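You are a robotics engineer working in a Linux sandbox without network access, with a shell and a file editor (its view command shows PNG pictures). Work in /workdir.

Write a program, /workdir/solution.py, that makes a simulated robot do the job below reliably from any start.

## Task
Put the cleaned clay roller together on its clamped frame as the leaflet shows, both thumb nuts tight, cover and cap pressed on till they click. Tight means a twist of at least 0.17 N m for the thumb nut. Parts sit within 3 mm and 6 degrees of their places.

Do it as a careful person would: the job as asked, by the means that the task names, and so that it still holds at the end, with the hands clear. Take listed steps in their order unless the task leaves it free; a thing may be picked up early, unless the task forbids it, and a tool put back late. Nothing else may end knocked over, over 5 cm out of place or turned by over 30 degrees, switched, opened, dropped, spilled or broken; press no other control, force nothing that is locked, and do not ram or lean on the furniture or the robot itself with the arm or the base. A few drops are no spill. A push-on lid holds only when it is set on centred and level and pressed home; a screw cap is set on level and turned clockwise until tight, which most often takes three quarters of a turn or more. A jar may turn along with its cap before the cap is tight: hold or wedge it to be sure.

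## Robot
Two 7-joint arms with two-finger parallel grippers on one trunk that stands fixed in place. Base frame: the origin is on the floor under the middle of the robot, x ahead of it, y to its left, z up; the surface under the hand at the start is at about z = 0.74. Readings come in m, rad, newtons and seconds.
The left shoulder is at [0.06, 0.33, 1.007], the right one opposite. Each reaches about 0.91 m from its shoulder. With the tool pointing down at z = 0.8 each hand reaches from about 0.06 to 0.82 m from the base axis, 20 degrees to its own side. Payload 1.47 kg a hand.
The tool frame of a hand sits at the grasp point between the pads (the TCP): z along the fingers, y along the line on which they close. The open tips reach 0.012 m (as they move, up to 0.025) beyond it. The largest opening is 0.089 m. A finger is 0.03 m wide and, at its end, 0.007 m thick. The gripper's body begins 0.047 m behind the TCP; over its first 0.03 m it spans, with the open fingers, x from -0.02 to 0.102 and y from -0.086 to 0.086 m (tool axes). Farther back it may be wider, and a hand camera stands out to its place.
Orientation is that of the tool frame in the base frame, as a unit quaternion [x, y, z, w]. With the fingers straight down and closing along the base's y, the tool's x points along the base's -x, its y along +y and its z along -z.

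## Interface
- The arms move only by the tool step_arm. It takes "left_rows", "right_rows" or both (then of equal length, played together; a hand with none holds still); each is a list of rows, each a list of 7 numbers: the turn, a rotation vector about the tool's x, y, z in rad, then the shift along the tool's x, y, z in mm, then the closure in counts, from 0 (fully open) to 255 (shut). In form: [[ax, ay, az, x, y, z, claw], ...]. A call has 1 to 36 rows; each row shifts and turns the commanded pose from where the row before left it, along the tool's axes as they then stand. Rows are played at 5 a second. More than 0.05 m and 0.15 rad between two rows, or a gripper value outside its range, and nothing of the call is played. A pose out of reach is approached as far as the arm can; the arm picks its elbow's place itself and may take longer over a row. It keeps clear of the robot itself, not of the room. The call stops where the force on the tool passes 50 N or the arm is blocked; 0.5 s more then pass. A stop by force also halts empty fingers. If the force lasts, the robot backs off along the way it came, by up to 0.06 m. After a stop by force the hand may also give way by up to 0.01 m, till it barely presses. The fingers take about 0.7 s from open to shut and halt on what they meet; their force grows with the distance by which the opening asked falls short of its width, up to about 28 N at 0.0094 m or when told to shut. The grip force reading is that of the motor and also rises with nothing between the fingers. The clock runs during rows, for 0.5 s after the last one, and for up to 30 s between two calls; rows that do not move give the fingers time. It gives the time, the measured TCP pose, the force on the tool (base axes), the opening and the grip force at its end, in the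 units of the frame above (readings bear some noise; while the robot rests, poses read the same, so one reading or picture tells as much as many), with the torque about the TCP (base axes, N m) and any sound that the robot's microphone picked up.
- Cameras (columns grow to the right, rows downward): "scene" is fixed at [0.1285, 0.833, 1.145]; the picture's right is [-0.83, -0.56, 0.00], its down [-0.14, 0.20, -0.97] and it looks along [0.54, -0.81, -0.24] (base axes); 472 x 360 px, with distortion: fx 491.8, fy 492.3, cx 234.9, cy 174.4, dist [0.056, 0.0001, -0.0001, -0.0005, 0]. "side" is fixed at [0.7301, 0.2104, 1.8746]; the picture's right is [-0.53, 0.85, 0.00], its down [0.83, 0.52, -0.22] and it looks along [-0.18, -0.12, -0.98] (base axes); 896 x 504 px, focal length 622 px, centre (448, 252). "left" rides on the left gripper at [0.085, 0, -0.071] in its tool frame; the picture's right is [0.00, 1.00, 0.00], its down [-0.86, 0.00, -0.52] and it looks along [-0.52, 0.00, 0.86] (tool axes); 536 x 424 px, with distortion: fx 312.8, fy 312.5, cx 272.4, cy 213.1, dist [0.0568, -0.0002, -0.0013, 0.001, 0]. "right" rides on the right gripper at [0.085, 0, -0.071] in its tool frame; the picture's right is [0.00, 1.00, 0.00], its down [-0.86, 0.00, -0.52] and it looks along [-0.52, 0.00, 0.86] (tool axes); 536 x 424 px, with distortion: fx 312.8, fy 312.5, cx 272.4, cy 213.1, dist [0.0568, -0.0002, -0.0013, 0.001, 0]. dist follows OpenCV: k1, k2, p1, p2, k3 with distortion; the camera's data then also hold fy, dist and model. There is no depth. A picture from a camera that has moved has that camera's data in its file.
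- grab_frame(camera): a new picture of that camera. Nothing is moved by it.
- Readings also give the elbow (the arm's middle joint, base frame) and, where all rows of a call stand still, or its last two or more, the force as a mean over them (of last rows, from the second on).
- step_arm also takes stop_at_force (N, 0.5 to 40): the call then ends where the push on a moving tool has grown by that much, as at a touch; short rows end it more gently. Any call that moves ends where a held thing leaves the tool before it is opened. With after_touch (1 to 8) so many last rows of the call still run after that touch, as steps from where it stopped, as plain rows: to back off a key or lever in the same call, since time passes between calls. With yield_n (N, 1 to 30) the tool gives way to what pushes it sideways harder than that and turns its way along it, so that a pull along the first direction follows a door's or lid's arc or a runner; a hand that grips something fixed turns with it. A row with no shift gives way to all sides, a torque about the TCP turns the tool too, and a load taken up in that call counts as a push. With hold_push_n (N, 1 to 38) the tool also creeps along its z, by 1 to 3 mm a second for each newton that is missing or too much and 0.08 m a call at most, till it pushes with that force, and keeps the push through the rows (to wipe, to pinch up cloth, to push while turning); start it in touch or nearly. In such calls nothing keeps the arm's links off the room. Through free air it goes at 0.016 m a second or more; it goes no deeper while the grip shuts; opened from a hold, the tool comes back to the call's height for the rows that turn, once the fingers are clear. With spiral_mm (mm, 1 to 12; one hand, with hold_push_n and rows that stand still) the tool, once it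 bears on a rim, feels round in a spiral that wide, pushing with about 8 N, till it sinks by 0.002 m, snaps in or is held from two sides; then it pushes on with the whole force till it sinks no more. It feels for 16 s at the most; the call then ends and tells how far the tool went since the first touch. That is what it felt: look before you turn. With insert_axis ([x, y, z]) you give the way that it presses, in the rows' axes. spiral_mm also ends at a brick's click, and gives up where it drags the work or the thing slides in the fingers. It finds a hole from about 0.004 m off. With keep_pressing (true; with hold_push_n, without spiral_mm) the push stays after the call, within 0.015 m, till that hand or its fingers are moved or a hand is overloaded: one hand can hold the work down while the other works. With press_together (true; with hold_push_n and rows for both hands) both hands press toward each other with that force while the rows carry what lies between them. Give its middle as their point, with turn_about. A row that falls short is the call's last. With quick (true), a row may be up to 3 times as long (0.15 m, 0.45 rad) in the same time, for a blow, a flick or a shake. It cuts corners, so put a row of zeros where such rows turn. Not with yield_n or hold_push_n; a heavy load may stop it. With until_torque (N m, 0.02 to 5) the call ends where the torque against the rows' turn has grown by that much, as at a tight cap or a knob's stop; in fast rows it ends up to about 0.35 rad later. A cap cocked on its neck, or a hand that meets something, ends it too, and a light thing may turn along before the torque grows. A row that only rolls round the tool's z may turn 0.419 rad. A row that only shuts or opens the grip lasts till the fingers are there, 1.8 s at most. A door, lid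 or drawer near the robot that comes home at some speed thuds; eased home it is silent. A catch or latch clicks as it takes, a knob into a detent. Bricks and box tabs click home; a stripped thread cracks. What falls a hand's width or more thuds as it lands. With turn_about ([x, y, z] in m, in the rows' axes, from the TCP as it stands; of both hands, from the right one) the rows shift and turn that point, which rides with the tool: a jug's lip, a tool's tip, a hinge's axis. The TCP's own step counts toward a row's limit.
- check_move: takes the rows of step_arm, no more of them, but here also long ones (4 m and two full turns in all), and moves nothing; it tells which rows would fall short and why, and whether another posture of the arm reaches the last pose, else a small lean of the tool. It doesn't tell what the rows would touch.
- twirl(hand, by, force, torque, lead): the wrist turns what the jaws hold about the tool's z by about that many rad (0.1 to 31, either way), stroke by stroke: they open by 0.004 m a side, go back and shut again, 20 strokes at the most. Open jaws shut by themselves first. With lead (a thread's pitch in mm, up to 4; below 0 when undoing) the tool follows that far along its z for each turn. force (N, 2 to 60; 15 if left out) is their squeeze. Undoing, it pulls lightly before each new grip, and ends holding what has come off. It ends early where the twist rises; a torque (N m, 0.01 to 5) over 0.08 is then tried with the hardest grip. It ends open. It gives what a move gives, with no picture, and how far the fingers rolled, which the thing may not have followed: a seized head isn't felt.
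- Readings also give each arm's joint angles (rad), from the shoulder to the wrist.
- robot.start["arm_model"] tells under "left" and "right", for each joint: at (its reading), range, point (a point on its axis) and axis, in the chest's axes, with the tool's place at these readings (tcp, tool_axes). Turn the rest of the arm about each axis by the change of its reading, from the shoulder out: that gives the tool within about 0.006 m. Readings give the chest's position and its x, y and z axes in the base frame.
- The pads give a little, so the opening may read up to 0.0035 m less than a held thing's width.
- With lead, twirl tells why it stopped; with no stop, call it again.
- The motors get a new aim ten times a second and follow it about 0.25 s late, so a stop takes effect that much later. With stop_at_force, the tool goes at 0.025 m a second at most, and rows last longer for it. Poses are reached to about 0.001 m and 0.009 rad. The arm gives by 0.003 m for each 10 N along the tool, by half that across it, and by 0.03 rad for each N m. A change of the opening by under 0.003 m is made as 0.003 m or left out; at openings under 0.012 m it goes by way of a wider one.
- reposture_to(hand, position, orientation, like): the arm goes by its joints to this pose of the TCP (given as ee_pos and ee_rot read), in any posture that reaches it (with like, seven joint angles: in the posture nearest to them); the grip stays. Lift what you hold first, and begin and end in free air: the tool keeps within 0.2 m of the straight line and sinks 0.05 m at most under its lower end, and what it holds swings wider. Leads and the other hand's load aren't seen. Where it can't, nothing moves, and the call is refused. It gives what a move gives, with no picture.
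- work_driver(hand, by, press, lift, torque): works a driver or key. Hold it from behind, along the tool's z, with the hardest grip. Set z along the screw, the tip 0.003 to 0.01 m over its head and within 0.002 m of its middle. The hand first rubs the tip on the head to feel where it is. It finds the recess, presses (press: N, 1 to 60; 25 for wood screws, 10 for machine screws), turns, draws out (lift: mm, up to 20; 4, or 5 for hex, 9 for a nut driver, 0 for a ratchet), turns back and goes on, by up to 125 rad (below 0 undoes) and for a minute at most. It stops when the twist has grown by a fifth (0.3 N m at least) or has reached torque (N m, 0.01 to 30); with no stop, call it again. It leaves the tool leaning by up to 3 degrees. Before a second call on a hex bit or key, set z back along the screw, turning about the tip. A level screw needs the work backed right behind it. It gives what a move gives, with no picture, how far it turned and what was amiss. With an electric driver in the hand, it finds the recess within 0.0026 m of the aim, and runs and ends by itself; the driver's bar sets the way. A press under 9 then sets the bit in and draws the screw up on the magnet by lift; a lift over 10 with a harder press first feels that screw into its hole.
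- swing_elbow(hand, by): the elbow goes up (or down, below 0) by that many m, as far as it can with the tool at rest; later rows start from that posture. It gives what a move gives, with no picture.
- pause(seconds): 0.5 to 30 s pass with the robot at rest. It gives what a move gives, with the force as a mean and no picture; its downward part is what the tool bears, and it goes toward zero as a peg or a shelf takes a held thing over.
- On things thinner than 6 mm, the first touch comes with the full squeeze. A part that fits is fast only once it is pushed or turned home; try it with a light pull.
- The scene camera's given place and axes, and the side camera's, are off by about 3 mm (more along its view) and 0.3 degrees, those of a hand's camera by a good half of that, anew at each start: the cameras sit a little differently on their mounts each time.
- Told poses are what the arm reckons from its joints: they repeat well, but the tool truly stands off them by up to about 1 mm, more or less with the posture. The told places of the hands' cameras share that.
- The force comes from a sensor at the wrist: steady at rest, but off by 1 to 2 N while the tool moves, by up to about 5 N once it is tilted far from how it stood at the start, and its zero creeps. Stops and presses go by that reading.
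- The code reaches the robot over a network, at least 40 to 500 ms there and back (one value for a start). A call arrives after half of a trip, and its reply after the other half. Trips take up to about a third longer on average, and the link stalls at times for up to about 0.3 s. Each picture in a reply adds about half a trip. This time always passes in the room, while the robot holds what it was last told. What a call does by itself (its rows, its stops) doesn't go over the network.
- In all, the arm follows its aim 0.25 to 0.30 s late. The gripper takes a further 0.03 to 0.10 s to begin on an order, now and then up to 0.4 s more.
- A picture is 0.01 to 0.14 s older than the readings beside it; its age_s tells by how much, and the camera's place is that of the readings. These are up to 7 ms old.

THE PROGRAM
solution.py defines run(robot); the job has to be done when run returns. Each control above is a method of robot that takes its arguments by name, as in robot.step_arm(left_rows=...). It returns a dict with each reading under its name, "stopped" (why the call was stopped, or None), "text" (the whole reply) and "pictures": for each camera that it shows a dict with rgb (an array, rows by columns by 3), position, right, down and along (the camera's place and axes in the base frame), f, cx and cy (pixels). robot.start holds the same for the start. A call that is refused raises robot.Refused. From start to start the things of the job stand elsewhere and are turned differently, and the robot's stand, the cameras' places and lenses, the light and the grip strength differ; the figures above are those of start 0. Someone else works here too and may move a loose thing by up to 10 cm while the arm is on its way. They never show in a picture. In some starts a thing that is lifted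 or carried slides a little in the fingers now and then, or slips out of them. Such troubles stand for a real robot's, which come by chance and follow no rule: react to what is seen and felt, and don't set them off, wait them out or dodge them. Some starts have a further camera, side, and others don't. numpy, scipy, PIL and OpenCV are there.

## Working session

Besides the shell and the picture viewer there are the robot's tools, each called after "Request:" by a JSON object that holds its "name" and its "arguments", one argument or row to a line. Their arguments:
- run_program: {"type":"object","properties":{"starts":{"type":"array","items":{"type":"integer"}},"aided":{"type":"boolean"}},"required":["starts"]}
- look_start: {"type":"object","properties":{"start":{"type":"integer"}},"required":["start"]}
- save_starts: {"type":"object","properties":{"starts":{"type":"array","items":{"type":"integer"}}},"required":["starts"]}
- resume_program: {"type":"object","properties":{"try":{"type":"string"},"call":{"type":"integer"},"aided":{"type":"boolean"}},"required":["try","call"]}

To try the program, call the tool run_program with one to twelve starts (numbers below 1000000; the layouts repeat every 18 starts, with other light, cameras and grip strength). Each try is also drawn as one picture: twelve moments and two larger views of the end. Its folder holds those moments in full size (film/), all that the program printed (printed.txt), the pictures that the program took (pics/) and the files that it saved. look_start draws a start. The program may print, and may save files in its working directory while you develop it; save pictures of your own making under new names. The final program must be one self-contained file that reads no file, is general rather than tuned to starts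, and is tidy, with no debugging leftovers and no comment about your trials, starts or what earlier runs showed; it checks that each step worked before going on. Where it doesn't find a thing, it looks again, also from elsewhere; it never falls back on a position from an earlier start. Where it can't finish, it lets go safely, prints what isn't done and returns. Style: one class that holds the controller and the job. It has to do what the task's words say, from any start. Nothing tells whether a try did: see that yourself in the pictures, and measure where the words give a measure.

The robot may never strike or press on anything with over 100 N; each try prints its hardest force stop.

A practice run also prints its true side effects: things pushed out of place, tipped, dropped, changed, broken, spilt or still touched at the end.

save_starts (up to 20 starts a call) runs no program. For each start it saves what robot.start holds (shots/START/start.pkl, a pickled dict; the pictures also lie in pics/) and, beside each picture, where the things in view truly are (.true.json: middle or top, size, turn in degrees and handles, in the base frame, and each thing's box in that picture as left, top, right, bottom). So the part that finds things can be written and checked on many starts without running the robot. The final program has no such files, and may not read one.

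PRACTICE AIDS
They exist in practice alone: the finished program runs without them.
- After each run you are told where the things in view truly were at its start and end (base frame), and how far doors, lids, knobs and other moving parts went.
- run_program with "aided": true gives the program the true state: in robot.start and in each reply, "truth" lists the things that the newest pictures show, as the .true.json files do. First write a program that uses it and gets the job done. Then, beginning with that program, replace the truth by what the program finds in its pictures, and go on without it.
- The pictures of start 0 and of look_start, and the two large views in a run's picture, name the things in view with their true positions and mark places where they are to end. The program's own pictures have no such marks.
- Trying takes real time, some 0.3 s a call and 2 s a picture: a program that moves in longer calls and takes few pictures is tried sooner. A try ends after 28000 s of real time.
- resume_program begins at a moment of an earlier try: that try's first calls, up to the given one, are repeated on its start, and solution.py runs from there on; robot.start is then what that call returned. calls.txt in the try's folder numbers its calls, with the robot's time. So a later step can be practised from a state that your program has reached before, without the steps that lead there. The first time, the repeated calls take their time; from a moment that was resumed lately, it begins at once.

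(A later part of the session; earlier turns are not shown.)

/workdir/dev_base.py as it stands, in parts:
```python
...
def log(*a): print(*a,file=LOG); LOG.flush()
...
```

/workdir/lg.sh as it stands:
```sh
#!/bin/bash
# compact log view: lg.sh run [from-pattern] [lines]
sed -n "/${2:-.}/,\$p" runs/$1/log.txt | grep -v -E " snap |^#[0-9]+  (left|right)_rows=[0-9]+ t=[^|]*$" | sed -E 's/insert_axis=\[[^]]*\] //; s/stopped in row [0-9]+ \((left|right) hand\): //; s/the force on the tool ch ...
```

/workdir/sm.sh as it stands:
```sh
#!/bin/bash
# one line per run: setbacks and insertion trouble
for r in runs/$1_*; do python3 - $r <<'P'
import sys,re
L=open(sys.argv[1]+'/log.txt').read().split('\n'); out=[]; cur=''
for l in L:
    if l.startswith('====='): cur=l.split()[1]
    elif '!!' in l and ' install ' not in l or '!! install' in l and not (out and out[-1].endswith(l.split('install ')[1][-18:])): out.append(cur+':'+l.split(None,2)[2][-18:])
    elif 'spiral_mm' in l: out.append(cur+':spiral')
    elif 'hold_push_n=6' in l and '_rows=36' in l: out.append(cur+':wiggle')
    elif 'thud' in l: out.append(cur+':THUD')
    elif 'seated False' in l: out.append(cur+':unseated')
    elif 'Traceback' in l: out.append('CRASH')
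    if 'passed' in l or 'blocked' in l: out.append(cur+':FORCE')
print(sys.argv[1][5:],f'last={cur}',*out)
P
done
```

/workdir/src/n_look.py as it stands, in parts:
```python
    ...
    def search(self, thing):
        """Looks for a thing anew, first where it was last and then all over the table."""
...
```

Request:
{"name": "run_program", "arguments": {
  "starts": [0,1,2,3,4,5,10,17],
  "aided": true
}}

```text
start 0: the program ran to its end; ended at 245 s after 79 calls; force stops 0; side effects: none; picture: runs/016_start0/film.png
truly, at the start (base frame, m): roller bush middle [0.552, 0.102, 0.76], turned -6.0 degrees; long roller middle [0.681, 0.303, 0.83], turned -87.0 degrees; roller gear middle [0.441, -0.059, 0.748], turned 142.0 degrees; roller bush middle [0.591, 0.176, 0.748], turned -121.0 degrees; short roller middle [0.677, 0.37, 0.818], turned -87.0 degrees; roller gear middle [0.376, 0.053, 0.748], turned 137.0 degrees; spacer tube middle [0.673, 0.437, 0.815], turned -87.0 degrees; spacer tube middle [0.573, 0.431, 0.815], turned -87.0 degrees; roller side plate middle [0.806, -0.219, 0.746], turned 154.0 degrees; roller hand crank middle [0.637, -0.121, 0.761], turned -136.0 degrees; thumb nut middle [0.516, -0.161, 0.748], turned -40.0 degrees; thumb nut middle [0.693, 0.131, 0.748], turned 160.0 degrees; gear cover middle [0.431, -0.361, 0.75], turned -80.0 degrees; shaft cap middle [0.481, -0.219, 0.748], turned -44.0 degrees; roller parts board middle [0.627, 0.365, 0.76], turned -87.0 degrees
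truly, at the end (base frame, m): roller bush middle [0.552, 0.102, 0.76], turned -6.0 degrees; long roller middle [0.681, 0.303, 0.83], turned -87.0 degrees; roller gear middle [0.441, -0.059, 0.748], turned 142.0 degrees; roller bush middle [0.608, -0.008, 0.77], turned 59.0 degrees; short roller middle [0.677, 0.37, 0.818], turned -87.0 degrees; roller gear middle [0.376, 0.053, 0.748], turned 137.0 degrees; spacer tube middle [0.673, 0.437, 0.815], turned -87.0 degrees; spacer tube middle [0.573, 0.431, 0.815], turned -87.0 degrees; roller side plate middle [0.806, -0.219, 0.746], turned 154.0 degrees; roller hand crank middle [0.637, -0.121, 0.761], turned -136.0 degrees; thumb nut middle [0.516, -0.161, 0.748], turned -40.0 degrees; thumb nut middle [0.693, 0.131, 0.748], turned 160.0 degrees; gear cover middle [0.431, -0.361, 0.75], turned -80.0 degrees; shaft cap middle [0.481, -0.219, 0.748], turned -44.0 degrees; wrapped clay bar middle [0.485, -0.66, 0.749], turned -82.0 degrees; candle packet middle [0.595, -0.66, 0.749], turned -100.0 degrees
bush: the bush lies otherwise than planned
bush: the bush is out of reach
bush: the bush is out of reach
bush: the bush is out of reach
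bush: the bush is out of reach
bush: the bush is out of reach
bush: the bush is out of reach
bush: the bush is out of reach
bush: the bush is out of reach
bush: the bush is out of reach
bush: the bush is out of reach
bush: the bush is out of reach
bush: the bush is out of reach
bush: the bush is out of reach
bush: the bush is out of reach
bush: the bush is out of reach
bush: the bush is out of reach
Stopped: the bush could not be fitted. Not fitted: bush, long roller, short roller, spacer tube, spacer tube, side plate, thumb nut, thumb nut, gear, gear, cover, crank, cap

start 1: the program ran to its end; ended at 685 s after 293 calls; force stops 0; side effects: none; picture: runs/016_start1/film.png
truly, at the start (base frame, m): roller bush middle [0.558, 0.189, 0.76], turned 47.0 degrees; long roller middle [0.51, 0.315, 0.83], turned -98.0 degrees; roller gear middle [0.664, -0.295, 0.748], turned -167.0 degrees; roller bush middle [0.711, 0.252, 0.748], turned 175.0 degrees; short roller middle [0.519, 0.382, 0.818], turned -98.0 degrees; roller gear middle [0.475, -0.036, 0.748], turned -142.0 degrees; spacer tube middle [0.527, 0.448, 0.815], turned -98.0 degrees; spacer tube middle [0.428, 0.461, 0.815], turned -98.0 degrees; roller side plate middle [0.632, -0.108, 0.753], turned 6.0 degrees; roller hand crank middle [0.452, 0.067, 0.761], turned 175.0 degrees; thumb nut middle [0.407, 0.186, 0.748], turned -160.0 degrees; thumb nut middle [0.492, -0.286, 0.748], turned -178.0 degrees; gear cover middle [0.696, 0.058, 0.75], turned -70.0 degrees; shaft cap middle [0.395, -0.168, 0.748], turned -136.0 degrees; roller parts board middle [0.469, 0.386, 0.76], turned -98.0 degrees; cheek rest middle [0.66, -0.185, 0.746], turned -90.0 degrees
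truly, at the end (base frame, m): roller bush middle [0.607, 0.043, 0.769], turned 118.0 degrees; long roller middle [0.582, 0.042, 0.847], turned -2.0 degrees; roller gear middle [0.664, -0.295, 0.748], turned -167.0 degrees; roller bush middle [0.582, 0.043, 0.769], turned -93.0 degrees; short roller middle [0.607, 0.043, 0.835], turned -77.0 degrees; roller gear middle [0.475, -0.036, 0.748], turned -142.0 degrees; spacer tube middle [0.527, 0.448, 0.815], turned -98.0 degrees; spacer tube middle [0.428, 0.461, 0.815], turned -98.0 degrees; roller side plate middle [0.632, -0.108, 0.753], turned 6.0 degrees; roller hand crank middle [0.452, 0.067, 0.761], turned 175.0 degrees; thumb nut middle [0.407, 0.186, 0.748], turned -160.0 degrees; thumb nut middle [0.492, -0.286, 0.748], turned -178.0 degrees; gear cover middle [0.696, 0.058, 0.75], turned -70.0 degrees; shaft cap middle [0.395, -0.168, 0.748], turned -136.0 degrees; wrapped clay bar middle [0.485, -0.61, 0.749], turned -82.0 degrees; pink mailer left inner wall middle [0.5, -0.722, 0.741], turned to 0.0 degrees (shut 90.0, open 0.0)
truly, parts that move: pink mailer left inner wall turns from 90 (shut) to 0 (open) degrees: 0 at the start, 0 to 0 on the way, 0 at the end
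bush: the bush is not home
bush: the bush is not home
bush: the bush lies otherwise than planned
bush: the bush lies otherwise than planned
bush: the bush lies otherwise than planned
bush: the fingers missed the bush
bush: the bush lies otherwise than planned
bush: the fingers missed the bush
bush: the bush lies otherwise than planned
bush: the bush is not home
short roller: the short roller is not home
short roller: the short roller is not where it was seen
short roller: the short roller is out of reach
short roller: the short roller is out of reach
short roller: the short roller is out of reach
short roller: the short roller is out of reach
short roller: the short roller is out of reach
short roller: the short roller is out of reach
short roller: the short roller is out of reach
short roller: the short roller is out of reach
short roller: the short roller is out of reach
short roller: the short roller is out of reach
short roller: the short roller is out of reach
short roller: the short roller is out of reach
short roller: the short roller is out of reach
short roller: the short roller is out of reach
Stopped: the short roller could not be fitted. Not fitted: short roller, spacer tube, spacer tube, side plate, thumb nut, thumb nut, gear, gear, cover, crank, cap

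start 2: the program ran to its end; ended at 264 s after 98 calls; force stops 0; side effects: none; picture: runs/016_start2/film.png
truly, at the start (base frame, m): roller bush middle [0.751, 0.211, 0.748], turned 45.0 degrees; long roller middle [0.767, 0.358, 0.83], turned -82.0 degrees; roller gear middle [0.698, -0.1, 0.748], turned -26.0 degrees; roller bush middle [0.481, 0.329, 0.748], turned -55.0 degrees; short roller middle [0.757, 0.424, 0.818], turned -82.0 degrees; roller gear middle [0.525, -0.242, 0.748], turned -95.0 degrees; spacer tube middle [0.748, 0.491, 0.815], turned -82.0 degrees; spacer tube middle [0.649, 0.476, 0.815], turned -82.0 degrees; roller side plate middle [0.665, -0.331, 0.746], turned -174.0 degrees; roller hand crank middle [0.5, -0.012, 0.761], turned -47.0 degrees; thumb nut middle [0.492, 0.137, 0.748], turned 80.0 degrees; thumb nut middle [0.566, 0.432, 0.748], turned -72.0 degrees; gear cover middle [0.46, -0.108, 0.75], turned 118.0 degrees; shaft cap middle [0.518, -0.305, 0.748], turned 13.0 degrees
truly, at the end (base frame, m): roller bush middle [0.658, 0.042, 0.77], turned 61.0 degrees; long roller middle [0.767, 0.358, 0.83], turned -82.0 degrees; roller gear middle [0.698, -0.1, 0.748], turned -26.0 degrees; roller bush middle [0.625, 0.354, 0.749], turned 109.0 degrees; short roller middle [0.757, 0.424, 0.818], turned -82.0 degrees; roller gear middle [0.525, -0.242, 0.748], turned -95.0 degrees; spacer tube middle [0.748, 0.491, 0.815], turned -82.0 degrees; spacer tube middle [0.649, 0.476, 0.815], turned -82.0 degrees; roller side plate middle [0.665, -0.331, 0.746], turned -174.0 degrees; roller hand crank middle [0.5, -0.012, 0.761], turned -47.0 degrees; thumb nut middle [0.492, 0.137, 0.748], turned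 80.0 degrees; thumb nut middle [0.566, 0.432, 0.748], turned -72.0 degrees; gear cover middle [0.46, -0.108, 0.75], turned 118.0 degrees; shaft cap middle [0.518, -0.305, 0.748], turned 13.0 degrees; wrapped clay bar middle [0.535, -0.61, 0.749], turned -82.0 degrees; pink mailer left inner wall middle [0.55, -0.722, 0.741], turned to 0.0 degrees (shut 90.0, open 0.0)
truly, parts that move: pink mailer left inner wall turns from 90 (shut) to 0 (open) degrees: 0 at the start, 0 to 0 on the way, 0 at the end
bush: the bush has slipped out
bush: the bush is out of reach
bush: the bush is out of reach
bush: the bush is out of reach
bush: the bush is out of reach
bush: the bush is out of reach
bush: the bush is out of reach
bush: the bush is out of reach
bush: the bush is out of reach
bush: the bush is out of reach
bush: the bush is out of reach
bush: the bush is out of reach
bush: the bush is out of reach
bush: the bush is out of reach
bush: the bush is out of reach
bush: the bush is out of reach
Stopped: the bush could not be fitted. Not fitted: bush, long roller, short roller, spacer tube, spacer tube, side plate, thumb nut, thumb nut, gear, gear, cover, crank, cap

start 3: the program ran to its end; ended at 420 s after 156 calls; force stops 0; side effects: none; picture: runs/016_start3/film.png
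truly, at the start (base frame, m): roller bush middle [0.762, -0.043, 0.748], turned 133.0 degrees; long roller middle [0.632, 0.233, 0.83], turned -60.0 degrees; roller gear middle [0.543, -0.133, 0.748], turned 90.0 degrees; roller bush middle [0.496, -0.042, 0.748], turned -179.0 degrees; short roller middle [0.599, 0.291, 0.818], turned -60.0 degrees; roller gear middle [0.718, -0.177, 0.748], turned 148.0 degrees; spacer tube middle [0.565, 0.349, 0.815], turned -60.0 degrees; spacer tube middle [0.479, 0.3, 0.815], turned -60.0 degrees; roller side plate middle [0.524, -0.364, 0.746], turned 23.0 degrees; roller hand crank middle [0.457, -0.257, 0.761], turned -165.0 degrees; thumb nut middle [0.764, 0.022, 0.748], turned 130.0 degrees; thumb nut middle [0.518, -0.206, 0.748], turned 89.0 degrees; gear cover middle [0.604, -0.264, 0.75], turned -101.0 degrees; shaft cap middle [0.518, 0.045, 0.748], turned -79.0 degrees; roller parts board middle [0.556, 0.264, 0.76], turned -60.0 degrees
truly, at the end (base frame, m): roller bush middle [0.658, -0.057, 0.769], turned 150.0 degrees; long roller middle [0.633, -0.057, 0.847], turned -90.0 degrees; roller gear middle [0.543, -0.133, 0.748], turned 90.0 degrees; roller bush middle [0.632, -0.057, 0.769], turned -89.0 degrees; short roller middle [0.658, -0.056, 0.835], turned -77.0 degrees; roller gear middle [0.718, -0.177, 0.748], turned 148.0 degrees; spacer tube middle [0.565, 0.349, 0.815], turned -60.0 degrees; spacer tube middle [0.479, 0.3, 0.815], turned -60.0 degrees; roller side plate middle [0.524, -0.364, 0.746], turned 23.0 degrees; roller hand crank middle [0.457, -0.257, 0.761], turned -165.0 degrees; thumb nut middle [0.764, 0.022, 0.748], turned 130.0 degrees; thumb nut middle [0.518, -0.206, 0.748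], turned 89.0 degrees; gear cover middle [0.604, -0.264, 0.75], turned -101.0 degrees; shaft cap middle [0.518, 0.045, 0.748], turned -79.0 degrees; wrapped clay bar middle [0.535, -0.71, 0.749], turned -82.0 degrees; candle packet middle [0.645, -0.71, 0.749], turned -100.0 degrees
short roller: the short roller is not home
short roller: the short roller lies otherwise than planned
short roller: the short roller is out of reach
short roller: the short roller is out of reach
short roller: the short roller is out of reach
short roller: the short roller is out of reach
short roller: the short roller is out of reach
short roller: the short roller is out of reach
short roller: the short roller is out of reach
short roller: the short roller is out of reach
short roller: the short roller is out of reach
short roller: the short roller is out of reach
short roller: the short roller is out of reach
short roller: the short roller is out of reach
short roller: the short roller is out of reach
short roller: the short roller is out of reach
Stopped: the short roller could not be fitted. Not fitted: short roller, spacer tube, spacer tube, side plate, thumb nut, thumb nut, gear, gear, cover, crank, cap

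start 4: the program ran to its end; ended at 1163 s after 410 calls; force stops 0; side effects: none; picture: runs/016_start4/film.png
truly, at the start (base frame, m): roller bush middle [0.515, -0.002, 0.748], turned 115.0 degrees; long roller middle [0.663, 0.325, 0.83], turned -72.0 degrees; roller gear middle [0.438, -0.089, 0.748], turned -129.0 degrees; roller bush middle [0.689, 0.166, 0.748], turned -69.0 degrees; short roller middle [0.643, 0.389, 0.818], turned -72.0 degrees; roller gear middle [0.558, -0.162, 0.748], turned 87.0 degrees; spacer tube middle [0.622, 0.453, 0.815], turned -72.0 degrees; spacer tube middle [0.527, 0.423, 0.815], turned -72.0 degrees; roller side plate middle [0.696, -0.193, 0.758], turned -76.0 degrees; roller hand crank middle [0.517, -0.253, 0.761], turned -47.0 degrees; thumb nut middle [0.437, -0.15, 0.748], turned 95.0 degrees; thumb nut middle [0.509, 0.186, 0.748], turned -120.0 degrees; gear cover middle [0.422, 0.042, 0.75], turned -130.0 degrees; shaft cap middle [0.432, 0.134, 0.748], turned 120.0 degrees; roller parts board middle [0.596, 0.372, 0.76], turned -72.0 degrees
truly, at the end (base frame, m): roller bush middle [0.608, -0.007, 0.769], turned 177.0 degrees; long roller middle [0.583, -0.007, 0.847], turned 179.0 degrees; roller gear middle [0.608, -0.007, 0.899], turned -75.0 degrees; roller bush middle [0.583, -0.007, 0.77], turned 0.0 degrees; short roller middle [0.608, -0.007, 0.835], turned -75.0 degrees; roller gear middle [0.584, -0.007, 0.899], turned 179.0 degrees; spacer tube middle [0.582, 0.102, 0.824], turned -60.0 degrees; spacer tube middle [0.608, 0.048, 0.824], turned 180.0 degrees; roller side plate middle [0.596, 0.044, 0.885], turned -90.0 degrees; roller hand crank middle [0.584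, -0.034, 0.933], turned -90.0 degrees; thumb nut middle [0.582, 0.102, 0.899], turned -37.0 degrees; thumb nut middle [0.608, 0.048, 0.899], turned -159.0 degrees; gear cover middle [0.596, -0.007, 0.901], turned -90.0 degrees; shaft cap middle [0.583, -0.007, 0.93], turned -121.0 degrees; wrapped clay bar middle [0.485, -0.66, 0.749], turned -82.0 degrees; candle packet middle [0.595, -0.66, 0.749], turned -100.0 degrees
The clay roller is put together.

start 5: the program ran to its end; ended at 1290 s after 419 calls; force stops 0; side effects: mill crank on the floor; picture: runs/016_start5/film.png
truly, at the start (base frame, m): roller bush middle [0.662, 0.094, 0.748], turned -39.0 degrees; long roller middle [0.497, 0.2, 0.83], turned -96.0 degrees; roller gear middle [0.349, -0.318, 0.748], turned -117.0 degrees; roller bush middle [0.404, -0.048, 0.748], turned 64.0 degrees; short roller middle [0.504, 0.266, 0.818], turned -96.0 degrees; roller gear middle [0.367, -0.174, 0.748], turned -140.0 degrees; spacer tube middle [0.512, 0.333, 0.815], turned -96.0 degrees; spacer tube middle [0.412, 0.344, 0.815], turned -96.0 degrees; roller side plate middle [0.612, -0.251, 0.757], turned 40.0 degrees; roller hand crank middle [0.421, -0.315, 0.761], turned -94.0 degrees; thumb nut middle [0.375, -0.105, 0.748], turned 94.0 degrees; thumb nut middle [0.395, 0.12, 0.748], turned 164.0 degrees; gear cover middle [0.636, -0.045, 0.75], turned 18.0 degrees; shaft cap middle [0.664, -0.11, 0.748], turned 150.0 degrees; roller parts board middle [0.454, 0.269, 0.76], turned -96.0 degrees
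truly, at the end (base frame, m): roller bush middle [0.532, -0.057, 0.769], turned 29.0 degrees; long roller middle [0.532, -0.056, 0.847], turned 179.0 degrees; roller gear middle [0.558, -0.056, 0.899], turned -74.0 degrees; roller bush middle [0.557, -0.057, 0.769], turned 168.0 degrees; short roller middle [0.557, -0.056, 0.835], turned 15.0 degrees; roller gear middle [0.533, -0.056, 0.899], turned -90.0 degrees; spacer tube middle [0.558, -0.002, 0.824], turned 45.0 degrees; spacer tube middle [0.532, 0.052, 0.824], turned 151.0 degrees; roller side plate middle [0.545, -0.006, 0.885], turned -90.0 degrees; roller hand crank middle [0.34, 0.084, 0.008], turned -112.0 degrees; thumb nut middle [0.532, 0.052, 0.899], turned 105.0 degrees; thumb nut middle [0.558, -0.002, 0.899], turned -99.0 degrees; gear cover middle [0.545, -0.057, 0.901], turned -90.0 degrees; shaft cap middle [0.664, -0.11, 0.748], turned 150.0 degrees; wrapped clay bar middle [0.435, -0.71, 0.749], turned -82.0 degrees; candle packet middle [0.545, -0.71, 0.749], turned -100.0 degrees
thumb nut: the thumb nut lies otherwise than planned
thumb nut: the thumb nut lies otherwise than planned
crank: the crank is not home
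crank: the crank is not where it was seen
crank: the crank lies otherwise than planned
crank: the crank lies otherwise than planned
crank: the crank is out of reach
crank: the crank is out of reach
crank: the crank is out of reach
crank: the crank is out of reach
crank: the crank is out of reach
crank: the crank is out of reach
crank: the crank is out of reach
crank: the crank is out of reach
crank: the crank is out of reach
crank: the crank is out of reach
crank: the crank is out of reach
crank: the crank is out of reach
Stopped: the crank could not be fitted. Not fitted: crank, cap

start 10: the program ran to its end; ended at 1559 s after 480 calls; force stops 0; side effects: none; picture: runs/016_start10/film.png
truly, at the start (base frame, m): roller bush middle [0.432, 0.167, 0.748], turned -138.0 degrees; long roller middle [0.696, 0.217, 0.83], turned -94.0 degrees; roller gear middle [0.569, -0.197, 0.748], turned 43.0 degrees; roller bush middle [0.745, 0.445, 0.748], turned -110.0 degrees; short roller middle [0.701, 0.284, 0.818], turned -94.0 degrees; roller gear middle [0.489, -0.122, 0.748], turned -43.0 degrees; spacer tube middle [0.707, 0.351, 0.815], turned -94.0 degrees; spacer tube middle [0.607, 0.358, 0.815], turned -94.0 degrees; roller side plate middle [0.716, -0.19, 0.755], turned 89.0 degrees; roller hand crank middle [0.537, -0.294, 0.761], turned -116.0 degrees; thumb nut middle [0.47, 0.405, 0.748], turned 46.0 degrees; thumb nut middle [0.774, 0.143, 0.748], turned 87.0 degrees; gear cover middle [0.521, -0.049, 0.75], turned 21.0 degrees; shaft cap middle [0.727, 0.028, 0.748], turned -59.0 degrees; roller parts board middle [0.651, 0.285, 0.76], turned -94.0 degrees
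truly, at the end (base frame, m): roller bush middle [0.658, -0.007, 0.769], turned -135.0 degrees; long roller middle [0.633, -0.006, 0.847], turned 109.0 degrees; roller gear middle [0.533, -0.654, 0.766], turned -81.0 degrees; roller bush middle [0.633, -0.007, 0.769], turned -62.0 degrees; short roller middle [0.658, -0.006, 0.835], turned -178.0 degrees; roller gear middle [0.633, -0.006, 0.899], turned -76.0 degrees; spacer tube middle [0.658, 0.047, 0.824], turned 166.0 degrees; spacer tube middle [0.632, 0.102, 0.824], turned -150.0 degrees; roller side plate middle [0.645, 0.044, 0.885], turned -90.0 degrees; roller hand crank middle [0.537, -0.294, 0.761], turned -116.0 degrees; thumb nut middle [0.632, 0.102, 0.899], turned 64.0 degrees; thumb nut middle [0.658, 0.048, 0.899], turned -86.0 degrees; gear cover middle [0.521, -0.049, 0.75], turned 21.0 degrees; shaft cap middle [0.485, 0.071, 0.748], turned -149.0 degrees; wrapped clay bar middle [0.535, -0.66, 0.749], turned -82.0 degrees
truly, parts that move: pink mailer left inner wall turns from 90 (shut) to 0 (open) degrees: 0 at the start, 0 to 0 on the way, 0 at the end; pink mailer left front ear turns from 90 (shut) to 0 (open) degrees: -0 at the start, -0 to -0 on the way, -0 at the end
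gear: the gear is not home
gear: the gear is not where it was seen
gear: the gear lies otherwise than planned
gear: the gear is not where it was seen
gear: the gear lies otherwise than planned
gear: the gear lies otherwise than planned
gear: the gear is out of reach
gear: the gear is out of reach
gear: the gear is out of reach
gear: the gear is out of reach
gear: the gear is out of reach
gear: the gear is out of reach
gear: the gear is out of reach
gear: the gear is out of reach
gear: the gear is out of reach
gear: the gear is out of reach
Stopped: the gear could not be fitted. Not fitted: gear, cover, crank, cap

start 17: the program ran to its end; ended at 1927 s after 685 calls; force stops 0; side effects: none; picture: runs/016_start17/film.png
truly, at the start (base frame, m): roller bush middle [0.461, 0.338, 0.748], turned -149.0 degrees; long roller middle [0.683, 0.341, 0.83], turned -94.0 degrees; roller gear middle [0.745, -0.049, 0.748], turned -33.0 degrees; roller bush middle [0.775, 0.297, 0.748], turned -123.0 degrees; short roller middle [0.687, 0.408, 0.818], turned -94.0 degrees; roller gear middle [0.516, -0.219, 0.748], turned -82.0 degrees; spacer tube middle [0.692, 0.475, 0.815], turned -94.0 degrees; spacer tube middle [0.592, 0.482, 0.815], turned -94.0 degrees; roller side plate middle [0.681, -0.344, 0.746], turned -166.0 degrees; roller hand crank middle [0.547, -0.092, 0.761], turned -11.0 degrees; thumb nut middle [0.557, 0.162, 0.748], turned 56.0 degrees; thumb nut middle [0.457, 0.256, 0.748], turned -99.0 degrees; gear cover middle [0.806, 0.005, 0.75], turned -1.0 degrees; shaft cap middle [0.442, 0.124, 0.748], turned -56.0 degrees; roller parts board middle [0.637, 0.409, 0.76], turned -94.0 degrees
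truly, at the end (base frame, m): roller bush middle [0.632, 0.043, 0.77], turned 106.0 degrees; long roller middle [0.632, 0.043, 0.847], turned 90.0 degrees; roller gear middle [0.633, 0.043, 0.899], turned -90.0 degrees; roller bush middle [0.658, 0.043, 0.769], turned -127.0 degrees; short roller middle [0.658, 0.043, 0.835], turned -164.0 degrees; spacer tube middle [0.659, 0.098, 0.824], turned 75.0 degrees; spacer tube middle [0.632, 0.152, 0.824], turned 120.0 degrees; roller side plate middle [0.645, 0.094, 0.885], turned -90.0 degrees; roller hand crank middle [0.633, 0.016, 0.933], turned -90.0 degrees; thumb nut middle [0.658, 0.098, 0.899], turned 152.0 degrees; thumb nut middle [0.632, 0.152, 0.899], turned 25.0 degrees; gear cover middle [0.645, 0.043, 0.901], turned -90.0 degrees; shaft cap middle [0.632, 0.043, 0.93], turned 5.0 degrees; wrapped clay bar middle [0.535, -0.61, 0.749], turned -82.0 degrees; pink mailer left inner wall middle [0.55, -0.722, 0.741], turned to 0.0 degrees (shut 90.0, open 0.0); pink mailer left front ear middle [0.465, -0.795, 0.741], turned to -0.0 degrees (shut 90.0, open 0.0)
truly, parts that move: pink mailer left inner wall turns from 90 (shut) to 0 (open) degrees: 0 at the start, 0 to 0 on the way, 0 at the end; pink mailer left front ear turns from 90 (shut) to 0 (open) degrees: -0 at the start, -0 to -0 on the way, -0 at the end
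side plate: no way leads there
side plate: no way leads there
thumb nut: the thumb nut is not where it was seen
gear: the gear lies otherwise than planned
crank: the crank is not home
crank: the crank lies otherwise than planned
crank: the crank is not home
crank: the crank lies otherwise than planned
crank: the crank lies otherwise than planned
crank: the crank lies otherwise than planned
The clay roller is put together.
```

```bash
cd /workdir && ./sm.sh 016
```

```text
016_start0 last=1 0:rwise than planned 1:sh is out of reach 1:sh is out of reach 1:sh is out of reach 1:sh is out of reach 1:sh is out of reach 1:sh is out of reach 1:sh is out of reach 1:sh is out of reach 1:sh is out of reach 1:sh is out of reach 1:sh is out of reach 1:sh is out of reach 1:sh is out of reach 1:sh is out of reach 1:sh is out of reach 1:sh is out of reach
016_start1 last=3 0:spiral 0:unseated 0:e bush is not home 0:unseated 0:e bush is not home 0:rwise than planned 0:rwise than planned 0:rwise than planned 0:spiral 1:rwise than planned 1:rwise than planned 1:spiral 1:unseated 1:e bush is not home 3:spiral 3:wiggle 3:spiral 3:unseated 3:roller is not home 3: where it was seen 3:er is out of reach 3:er is out of reach 3:er is out of reach 3:er is out of reach 3:er is out of reach 3:er is out of reach 3:er is out of reach 3:er is out of reach 3:er is out of reach 3:er is out of reach 3:er is out of reach 3:er is out of reach 3:er is out of reach 3:er is out of reach
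016_start10 last=10 0:spiral 6:spiral 7:spiral 8:spiral 9:spiral 10:spiral 10:wiggle 10:unseated 10:e gear is not home 10: where it was seen 10:rwise than planned 10: where it was seen 10:rwise than planned 10:rwise than planned 10:ar is out of reach 10:ar is out of reach 10:ar is out of reach 10:ar is out of reach 10:ar is out of reach 10:ar is out of reach 10:ar is out of reach 10:ar is out of reach 10:ar is out of reach 10:ar is out of reach
016_start17 last=13 0:spiral 1:spiral 6:no way leads there 6:spiral 8: where it was seen 8:spiral 9:spiral 10:rwise than planned 12:THUD 12:unseated 12: crank is not home 12:rwise than planned 12:spiral 12:THUD 12:unseated 12: crank is not home 12:rwise than planned 12:rwise than planned 12:rwise than planned 12:spiral
016_start2 last=1 1:sh has slipped out 1:sh is out of reach 1:sh is out of reach 1:sh is out of reach 1:sh is out of reach 1:sh is out of reach 1:sh is out of reach 1:sh is out of reach 1:sh is out of reach 1:sh is out of reach 1:sh is out of reach 1:sh is out of reach 1:sh is out of reach 1:sh is out of reach 1:sh is out of reach 1:sh is out of reach
016_start3 last=3 3:unseated 3:roller is not home 3:rwise than planned 3:er is out of reach 3:er is out of reach 3:er is out of reach 3:er is out of reach 3:er is out of reach 3:er is out of reach 3:er is out of reach 3:er is out of reach 3:er is out of reach 3:er is out of reach 3:er is out of reach 3:er is out of reach 3:er is out of reach 3:er is out of reach
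016_start4 last=13 6:spiral
016_start5 last=12 0:spiral 6:spiral 8:rwise than planned 8:rwise than planned 9:spiral 10:spiral 12:spiral 12:THUD 12:THUD 12:unseated 12: crank is not home 12: where it was seen 12:rwise than planned 12:rwise than planned 12:nk is out of reach 12:nk is out of reach 12:nk is out of reach 12:nk is out of reach 12:nk is out of reach 12:nk is out of reach 12:nk is out of reach 12:nk is out of reach 12:nk is out of reach 12:nk is out of reach 12:nk is out of reach 12:nk is out of reach
```

```bash
cd /workdir && cat > t_hand.py <<'E'
# in-hand errors in tool axes, per carry: first look / last look
import sys,re,glob
import numpy as np
for run in sys.argv[1:]:
    L=open(f'runs/{run}/log.txt').read().split('\n'); out=[]; cur=[]
    for l in L:
        if l.startswith('====='):
            if len(cur)>1: out.append(' '.join(cur))
            cur=[l.split()[1]+l.split()[2][:2]]
        m=re.search(r'inhand ERR \[(.*?)\] yaw (\S+) lean (\S+) true tilt (\S+)',l)
        if m: e=np.array(m[1].split(),float); cur.append(f'{e[0]:.1f},{e[1]:.1f},{e[2]:.1f}'+(f'(l{float(m[3]):.0f}/{m[4]})' if abs(float(m[3])-float(m[4]))>2.5 else ''))
        if 'spiral_mm' in l: cur.append('SP')
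    out.append(' '.join(cur)); print(run,' | '.join(out))
E
python3 t_hand.py 016_start{1,5,10,17} 015_start7
```

```text
016_start1 0bu -0.3,-0.6,-1.2 -1.1,0.1,-1.4 SP | 0bu -1.2,0.8,-4.5(l1/21) -4.2,-5.4,-10.1(l16/21) | 0bu -2.9,1.7,-3.9(l21/30) -1.7,2.7,-3.9(l0/20) SP | 1bu 0.2,-1.4,-0.4 -0.7,-0.2,-2.2 SP | 1bu -1.5,0.9,-0.4 -0.1,0.5,-0.0 | 2lo -1.4,-0.2,-0.6 0.1,0.1,-2.5 | 3sh -0.3,-1.0,-0.5 -0.3,-0.1,-1.5 SP SP | 3sh
016_start5 0bu 0.5,-0.3,-0.5 -0.1,0.8,-0.1 SP | 1bu -0.4,0.1,-0.8 -0.1,0.1,-1.1 | 2lo -0.6,0.8,-1.7 0.9,1.2,-2.0 | 3sh -0.4,0.9,0.1 0.7,1.0,-0.3 | 4sp -0.5,1.0,0.2 -0.2,-0.6,-0.5 | 5sp -0.3,0.5,-0.2 0.8,-0.4,-0.3 | 6si 1.2,-0.4,-0.1 0.3,1.1,0.7 SP | 7th 0.6,-0.1,-0.4 0.1,0.1,-0.9 | 8th 0.8,1.4,-0.3 -0.4,-0.2,-0.7 | 9ge 0.3,0.0,0.1 0.0,-0.3,-0.6 SP | 10ge 0.1,0.8,-0.2 -0.8,0.4,-1.3 SP | 11co -0.6,0.1,-0.6 1.0,1.6,0.1 | 12cr 1.6,-0.3,-0.1 0.7,0.8,0.7 SP | 12cr
016_start10 13ca 0.2,0.8,-0.6 0.3,0.7,0.4 | 0bu 0.2,0.8,-0.3 0.3,0.7,0.3 SP | 1bu 0.6,-0.0,-0.5 1.1,0.2,-0.6 | 2lo 0.5,-0.1,-0.3 2.0,1.1,-0.4 | 3sh 0.3,0.3,0.3 1.3,-0.1,-2.3 | 4sp 0.6,1.2,0.6 1.2,-0.4,-0.7 | 5sp 0.2,0.1,-1.0 0.5,0.4,-0.2 | 6si 0.2,0.4,0.5 -0.5,0.4,1.2 SP | 7th 1.0,0.1,0.3 0.8,-0.5,1.1(l0/3) | 7th 0.4,0.3,-0.1 -0.0,0.1,-0.1 SP | 8th 0.4,0.3,0.3 0.5,0.8,0.5 SP | 9ge 0.1,0.4,0.1 -0.4,0.1,-1.7 SP | 10ge 0.1,0.1,0.3 0.7,0.7,0.1(l0/3) SP | 10ge
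016_start17 11co -0.5,1.1,-0.9 -0.8,0.6,-2.0 | 0bu 0.0,1.4,-0.9 -0.0,1.8,-0.1 SP | 1bu 0.5,0.3,-0.5 0.9,0.4,-0.6 SP | 2lo -1.3,1.4,-0.7 -0.4,0.7,-0.9 | 3sh -0.5,1.4,-0.1 -0.6,0.9,-1.7 | 4sp -1.5,1.5,-0.5 -0.6,-0.1,-1.2 | 5sp -1.2,1.7,-0.9 0.4,0.6,0.1 | 6si 0.5,-0.5,-0.4 -0.1,0.5,0.5 0.0,-0.5,0.5 -0.4,0.5,-0.1 | 6si 0.9,-0.3,0.2 0.5,-0.0,-0.1 0.5,-0.0,-0.1 0.5,-0.3,0.2 | 6si 0.1,0.3,-0.1 -0.0,0.2,1.0 SP | 7th -1.4,0.0,-0.6 0.3,1.1,-0.9 | 8th -0.2,0.2,-0.7 -0.5,0.4,-2.2 SP | 9ge 1.2,0.2,0.2 0.8,-0.0,-1.2 SP | 10ge 0.2,1.1,-0.3 0.1,1.1,0.6 | 11co -0.4,0.9,-1.3 -0.9,1.1,-2.1 | 12cr 1.2,4.4,-0.3 7.0,1.0,-0.5 | 12cr -0.7,0.9,0.7 -1.2,1.6,-1.1 | 12cr 0.7,-0.0,4.6(l87/90) -3.1,0.5,0.1 SP | 12cr 0.7,-1.7,0.9 0.0,-0.1,0.2 | 12cr 1.4,1.6,0.9 1.6,-1.2,0.6 SP | 13ca -0.1,0.9,-1.6 -1.8,1.8,-3.1
015_start7 0bu 0.0,5.0,-4.2(l176/179) -0.1,-0.8,-5.9(l112/115) | 0bu -0.6,0.6,-0.3 -0.3,-1.0,-4.7(l108/112) | 0bu 2.4,0.2,1.4 -1.3,0.5,2.7 | 0bu 0.1,-1.1,0.1 -0.0,-0.9,2.3 SP | 1bu -0.5,0.2,-0.5 -0.8,-0.3,-0.3 | 2lo -1.6,0.2,-0.7 -0.3,0.7,-0.7 | 3sh 1.4,-0.1,0.1 -1.4,0.8,0.6 | 4sp -0.2,0.0,-0.5 -0.3,0.1,-0.4 | 5sp -0.7,-0.6,-0.2 -0.3,0.3,-0.7 | 6si -1.3,0.2,-0.1 -0.5,0.1,0.8 | 7th 0.1,-0.1,-0.0 -0.2,0.1,1.0 | 8th 0.5,0.2,-0.4 0.7,-0.2,-0.3 | 9ge -0.9,-1.2,-0.9 -1.4,-0.0,-0.8 | 10ge -0.0,0.4,0.1 -0.3,0.2,0.4 | 11co -0.8,0.3,0.2 -0.2,-0.1,0.2 | 12cr 0.5,0.2,0.9 0.1,-0.3,1.0 | 13ca -1.4,1.0,-0.1 0.4,-1.0,-0.7
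```

```bash
cd /workdir && cat > t_sp.py <<'E'
import sys,re
import numpy as np
for run in sys.argv[1:]:
    L=open(f'runs/{run}/log.txt').read().split('\n'); pos=None; cur=''
    for i,l in enumerate(L):
        if l.startswith('====='): cur=l.split()[1]+l.split()[2][:4]
        if l.startswith('  plan'): pl=re.search(r'tilt \[(\d+), (\d+)\] yaw \[(\S+), (\S+)\]',l); hand=l.split()[1][0]
        m=re.search(r't=\S+ \[(.*?)\] F (\[.*?\])',l)
        if 'spiral_mm' in l:
            p=np.array(m[1].split(),float); d=p-pos; a=np.radians(float(pl[4])); R=np.array([[np.cos(a),np.sin(a)],[np.sin(a),-np.cos(a)]])
            fits=[x.strip() for x in L[i-14:i] if 'fit frame' in x]
            left=[x.split()[-1] for x in L[i-3:i+6] if 'lower left' in x]
            print(run[4:],cur,hand,'tilt',pl[2],'tool xy',(R@d[:2]).round(1),'dz',round(d[2],1),'F0',F,'left',left,re.sub(r'.*\| ','',l)[:75] if '|' in l else '',re.search(r'd\[.*?\]',fits[-1])[0] if fits else '')
        if m: pos=np.array(m[1].split(),float); F=m[2]
E
python3 t_sp.py 016_start{1,4,5,10,17} | sed -E 's/  +/ /g'
```

```text
start1 0bush l tilt 0 tool xy [ 6.3 -2.6] dz -6.6 F0 [-0.2, -0.5, 0.1] left ['11.7', '5.1'] the left tool went since the first touch: [0.0005, 0.0071, -0.0064] stopped d[ 1.63 0.8 -0.37]
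start1 0bush l tilt 45 tool xy [ 1.4 -2.5] dz -6.1 F0 [0.1, -0.3, -0.3] left ['8.9', '2.8'] the left tool went since the first touch: [-0.0014, 0.0028, -0.0058] stoppe d[ 1.76 3.29 -0.28]
start1 1bush l tilt 15 tool xy [-0.6 -3.5] dz -9.2 F0 [0.0, -0.6, -0.2] left ['10.4', '1.2'] the left tool went since the first touch: [-0.0017, 0.004, -0.0093] stopped d[1.57 0.19 0.17]
start1 3shor l tilt 0 tool xy [-2.6 1.4] dz -1.9 F0 [0.3, -0.2, -2.4] left ['17.9', '15.5', '15.7'] the left tool went since the first touch: [-0.0032, -0.0013, -0.002] d[ 3.03 -1.89 -0.05]
start1 3shor l tilt 0 tool xy [ 0.8 -4.2] dz -15.2 F0 [0.6, -0.6, -1.0] left ['15.7', '0.5'] the left tool went since the first touch: [0.0016, 0.0043, -0.0152] stopped d[ 3.03 -1.89 -0.05]
start4 6side r tilt 0 tool xy [-0.1 -0.3] dz -9.5 F0 [-1.1, -0.3, -2.2] left ['14.5', '5.0'] the right tool went since the first touch: [-0.0004, -0.0004, -0.0001] stop d[ 0.15 -0.54 -0.21]
start5 0bush l tilt 0 tool xy [ 1.2 -2.1] dz -10.0 F0 [-0.2, -0.1, 0.3] left ['12.0', '1.9'] the left tool went since the first touch: [-0.0014, 0.0026, -0.01] stopped d[ 0.32 0.15 -0.3 ]
start5 6side r tilt 0 tool xy [1.4 1.5] dz -24.6 F0 [-0.4, -0.3, -2.6] left ['29.6', '5.0'] the right tool went since the first touch: [-0.0018, -0.0015, -0.025] stopp d[ 0.92 1.68 -0.05]
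start5 9gear l tilt 0 tool xy [-2.4 -1.8] dz -34.6 F0 [0.4, -0.7, -1.3] left ['37.3', '2.7'] the left tool went since the first touch: [-0.0021, 0.0014, -0.0004] stoppe d[1.23 1.73 0.09]
start5 10gear r tilt 0 tool xy [-1. 0.5] dz -11.6 F0 [-1.6, -1.3, -0.2] left ['14.2', '2.6'] the right tool went since the first touch: [-0.0011, -0.0006, -0.0116] stop d[-0.1 0.61 -0.1 ]
start5 12cran r tilt 0 tool xy [-4.3 0.5] dz -71.4 F0 [-0.2, -1.4, -1.0] left ['15.5', '-3.8'] the right tool went since the first touch: [-0.0036, -0.0025, -0.0687] d[ 0.82 2.07 -0.08]
start10 0bush r tilt 0 tool xy [2.5 0.3] dz -10.3 F0 [-0.1, -0.1, 0.0] left ['11.9', '1.6'] the right tool went since the first touch: [0.0013, 0.0016, -0.0023] stoppe d[ 0.33 -0.65 -0.44]
start10 6side r tilt 15 tool xy [-0.3 -0.5] dz -23.2 F0 [-0.8, -0.9, -2.5] left ['29.0', '5.8'] the right tool went since the first touch: [-0.0005, -0.0001, -0.0103] stop d[-0.05 0.17 -0.02]
start10 7thum l tilt 0 tool xy [ 0.4 -1.1] dz -5.3 F0 [-0.6, -0.1, -0.5] left ['7.8', '2.5'] the left tool went since the first touch: [-0.0005, 0.0001, -0.0006] stoppe d[0.04 0.58 0.06]
start10 8thum l tilt 0 tool xy [-0.1 -1.3] dz -5.5 F0 [-0.4, 0.0, -0.6] left ['7.8', '2.3'] the left tool went since the first touch: [-0.0006, 0.0002, -0.001] stopped d[ 0.35 0.96 -0.04]
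start10 9gear r tilt 0 tool xy [-1.4 0.9] dz -33.8 F0 [-0.9, -0.8, -0.1] left ['36.3', '2.4'] the right tool went since the first touch: [-0.0006, -0.0016, -0.0007] d[ 0.44 -0.12 -0. ]
start10 10gear r tilt 15 tool xy [-1.6 1.9] dz -7.7 F0 [-1.2, -0.7, 1.6] left ['16.1', '8.4', '3.6'] the right tool went since the first touch: [-0.0014, -0.0018, -0.0076] stop d[ 0.41 -0.33 -0.02]
start17 0bush l tilt 15 tool xy [ 2.5 -1.3] dz -9.5 F0 [-0.1, 0.4, 0.8] left ['13.7', '4.2'] the left tool went since the first touch: [0.0004, 0.0029, -0.0093] stopped d[ 0.97 0.57 -0.31]
start17 1bush r tilt 30 tool xy [-0.6 -3. ] dz -9.4 F0 [0.0, -0.3, 0.2] left ['12.0', '2.6'] the right tool went since the first touch: [-0.0004, -0.0035, -0.0095] stop d[-0.2 -1.68 -0.79]
start17 6side r tilt 30 tool xy [-4.5 -0.4] dz -26.4 F0 [0.0, -0.4, -1.4] left ['31.2', '4.8'] the right tool went since the first touch: [0.0003, -0.0046, -0.0263] stopp d[0. 0. 0.]
start17 8thum l tilt 0 tool xy [-2.4 0.4] dz -6.7 F0 [0.7, -0.8, 0.1] left ['9.2', '2.5'] the left tool went since the first touch: [0.0002, -0.0021, -0.0066] stoppe d[ 0.98 3.95 -0. ]
start17 9gear r tilt 15 tool xy [-1. 1.1] dz -35.8 F0 [-0.7, -0.8, 0.2] left ['37.6', '1.8'] the right tool went since the first touch: [-0.0015, -0.0012, -0.0366] stop d[ 2.72 -1.31 -0.05]
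start17 12cran r tilt 60 tool xy [ 0.3 -3.2] dz -15.1 F0 [-0.2, -0.5, 0.4] left ['18.8', '2.6'] the right tool went since the first touch: [-0.0002, -0.0035, -0.0148] stop d[-0.68 -2.63 -0.27]
start17 12cran r tilt 0 tool xy [0.2 2.7] dz -15.3 F0 [-1.2, -2.2, 0.2] left ['16.4', '0.9'] the right tool went since the first touch: [-0.0008, -0.0024, -0.002] d[ 2.82 -1.52 -0.03]
```

```bash
cd /workdir && for r in 016_start3 016_start1 016_start10 016_start5 016_start17; do echo $r; grep -B6 "seated False" runs/$r/log.txt | grep -E "fit|seated" | sed -E 's/  +/ /g; s/ w\[.*//' | cut -c1-170 | paste -sd'|' | sed 's/fit //g; s/short roller //g'; done; grep -h "seated True" runs/016*/log.txt | wc -l;  ./lg.sh 016_start1 "===== 0" 200 | grep -v examine | head -22 | cut -c1-230
```

```text
016_start3
 0.84 d[ 0.24 0.79 -3.19]| 0.78 d[ 0.3 0.79 -5.24]| 0.64 d[ 0.46 0.88 -4.9 ]| 0.00 d[0. 0. 0.]| seated False [-0.18 0.22 -3.18] [51.15 13.23 19.41] yaw 12.6 lean 0.5 ERR [-0.46 -1.4 -3.66] yaw -0.5 lean 0.4 true tilt 0 foot 23
016_start1
 bush 0.24 d[-0.77 0.53 0.15]| bush 0.17 d[-0.05 0.28 -0.64]| bush 0.25 d[0.07 0.36 0.17]| bush 0.26 d[ 0.23 0.61 -0.36]| seated False [0.47 0.79 0.15] [50.32 13. 20.95] yaw 179.6 lean 0.4 ERR [-3.29 -4.51 -4.64] yaw 0.0 lean 0.4 true tilt 21 foot 23| bush 0.12 d[-1.21 0.22 0.29]| bush 0.10 d[ 0.21 -0.88 0.37]| bush 0.11 d[ 0.58 -0.04 -0.32]| bush 0.11 d[0.53 0.02 0. ]| seated False [0.23 1.21 0.29] [50.37 12.41 21.06] yaw 179.7 lean 0.1 ERR [-1.9 -4.64 -4.53] yaw 0.0 lean 0.1 true tilt 28 foot 21| bush 0.19 d[-0.52 -0.19 -0.34]| bush 0.20 d[ 0.22 0.78 -0.31]| bush 0.19 d[-0.71 0.56 0.16]| bush 0.18 d[-0.45 0.58 0.09]| seated False [-0.53 0.22 -0.34] [ 51.51 -11.55 20.98] yaw 134.9 lean 0.2 ERR [-1.84 -3.7 -0.57] yaw 0.0 lean 0.3 true tilt 0 foot 21|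 0.17 d[ 0.35 0.34 -0.47]| 0.17 d[ 0.3 0.47 -0.25]| 0.13 d[ 0.8 0.52 -1.06]| 0.07 d[-0.2 0.2 0.11]| seated False [ 0.28 0.17 -0.47] [53.58 15.8 22.13] yaw 16.2 lean 0.5 ERR [ 1.71 -5.28 -0.97] yaw 3.1 lean 0.5 true tilt 0 foot 23
016_start10
 gear 0.14 d[ 0.46 -0.27 -0.35]| gear 0.17 d[-0.26 -1.05 0.49]| gear 0.19 d[-0.09 0.27 0.24]| gear 0.22 d[-0.14 -0.13 0.49]| seated False [ 0.12 -0.22 16.49] [ 50.78 12.55 167.13] yaw 16.7 lean 0.2 ERR [ -0.11 1.42 -15.9 ] yaw 14.6 lean 0.2 true tilt 1 foot 183
016_start5
 crank 0.07 d[ 1.46 -0.77 -1.51]| crank 0.05 d[-0.39 -1.25 0.51]| crank 0.06 d[-0.13 -1.26 -0.22]| crank 0.03 d[-0.27 0.48 0.24]| seated False [ 0.86 0.31 -1.59] [ 47.79 -11.45 170.6 ] yaw 2.5 lean 0.5 ERR [ 195.59 -165.69 924.43] yaw 24.7 lean 0.4 true tilt 150 foot -770
016_start17
 crank 0.06 d[-0.7 -0.74 -0.59]| crank 0.04 d[-0.22 0.53 0.89]| crank 0.05 d[-0.01 0.4 1.26]| crank 0.05 d[-1.61 -0.14 1.33]| seated False [ 0.63 0.68 -0.41] [ 50.73 -8.42 172.41] yaw -2.9 lean 0.5 ERR [103.72 34.55 184.66] yaw -21.7 lean 0.6 true tilt 90 foot -1| crank 0.14 d[0.75 0.09 0.05]| crank 0.12 d[-0.14 0.13 -0.04]| crank 0.21 d[ 0.43 0.13 -0.39]| crank 0.10 d[-0.72 0.12 -0.08]| seated False [-0.05 1.14 7.52] [ 49.15 -10.97 180.16] yaw -1.9 lean 0.2 ERR [ 28.8 233.3 192.65] yaw -71.7 lean 0.2 true tilt 90 foot -1
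58
===== 0 bush loose t 75.0
 plan left 3.8 final w 19 tilt [0, 0] yaw [-30, 60] 8s
#46 reposture_to t=115.2 [ 430.1 -619.9 1059.7] F [0.0, 0.1, -0.1] w 88.7 q [-13, -2, -25, 104, -1, 78, 1]
 recheck ERR [-0.33 -1.15 0.05] yaw 0.0 lean 0.4 true tilt 0 foot 12
#50 r9 saf=7 t=125.2 [553.3 190.4 813. ] F [-0.4, -0.5, 0.0] w 28.8
 recheck ERR [-0.2 -0.92 0.06] yaw 0.0 lean 0.7 true tilt 0 foot 12
#56 r10 saf=7.0 t=135.8 [553.2 190.7 788.8] F [0.0, -0.5, 0.2] w 28.8
 lower left 0.6
 fit bush 0.56 d[ 0.26 -0.26 -0.06] w[-0. -0.18 0.01]
 inhand ERR [-0.26 -0.6 -1.21] yaw 0.0 lean 0.5 true tilt 0 foot 12
 fit bush 0.64 d[-0.14 0.27 -0.48] w[ 0.01 -1.57 -0.01]
 fit bush 0.64 d[-0.22 0.26 0.48] w[ 0.03 0.27 -0.01]
 inhand ERR [-1.09 0.12 -1.38] yaw 0.0 lean 1.7 true tilt 1 foot 52
 fit frame 0.24 d[ 1.63 0.8 -0.37] w[-0.02 -0.03 -0.34]
#67 r8 saf=7.0 t=155.0 [604.5 36.2 806.3] F [-0.2, -0.5, 0.1] w 20.1 | TOUCH
 lower left 11.7
#68 r3 hold_push_n=12 spiral_mm=3 t=163.0 [605.4 42.9 799.7] F [0.0, -0.4, 0.2] w 19.5 | the left tool went since the first touch: [0.0005, 0.0071, -0.0064] it sank and bears again, or is held from two sides
#69 r5 saf=7.0 t=164.4 [605.4 42.9 799.7] F [-0.1, -0.3, 0.4] w 19.5 | TOUCH
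 lower left 5.1
#70 r10 hold_push_n=10 t=167.1 [605.9 42.8 799.2] F [-5.0, 2.9, 9.8] w 19.5
 fit bush 0.24 d[-0.77 0.53 0.15] w[-0.35 0.12 0. ]
 fit bush 0.17 d[-0.05 0.28 -0.64] w[ 0.03 0.04 -0. ]
```

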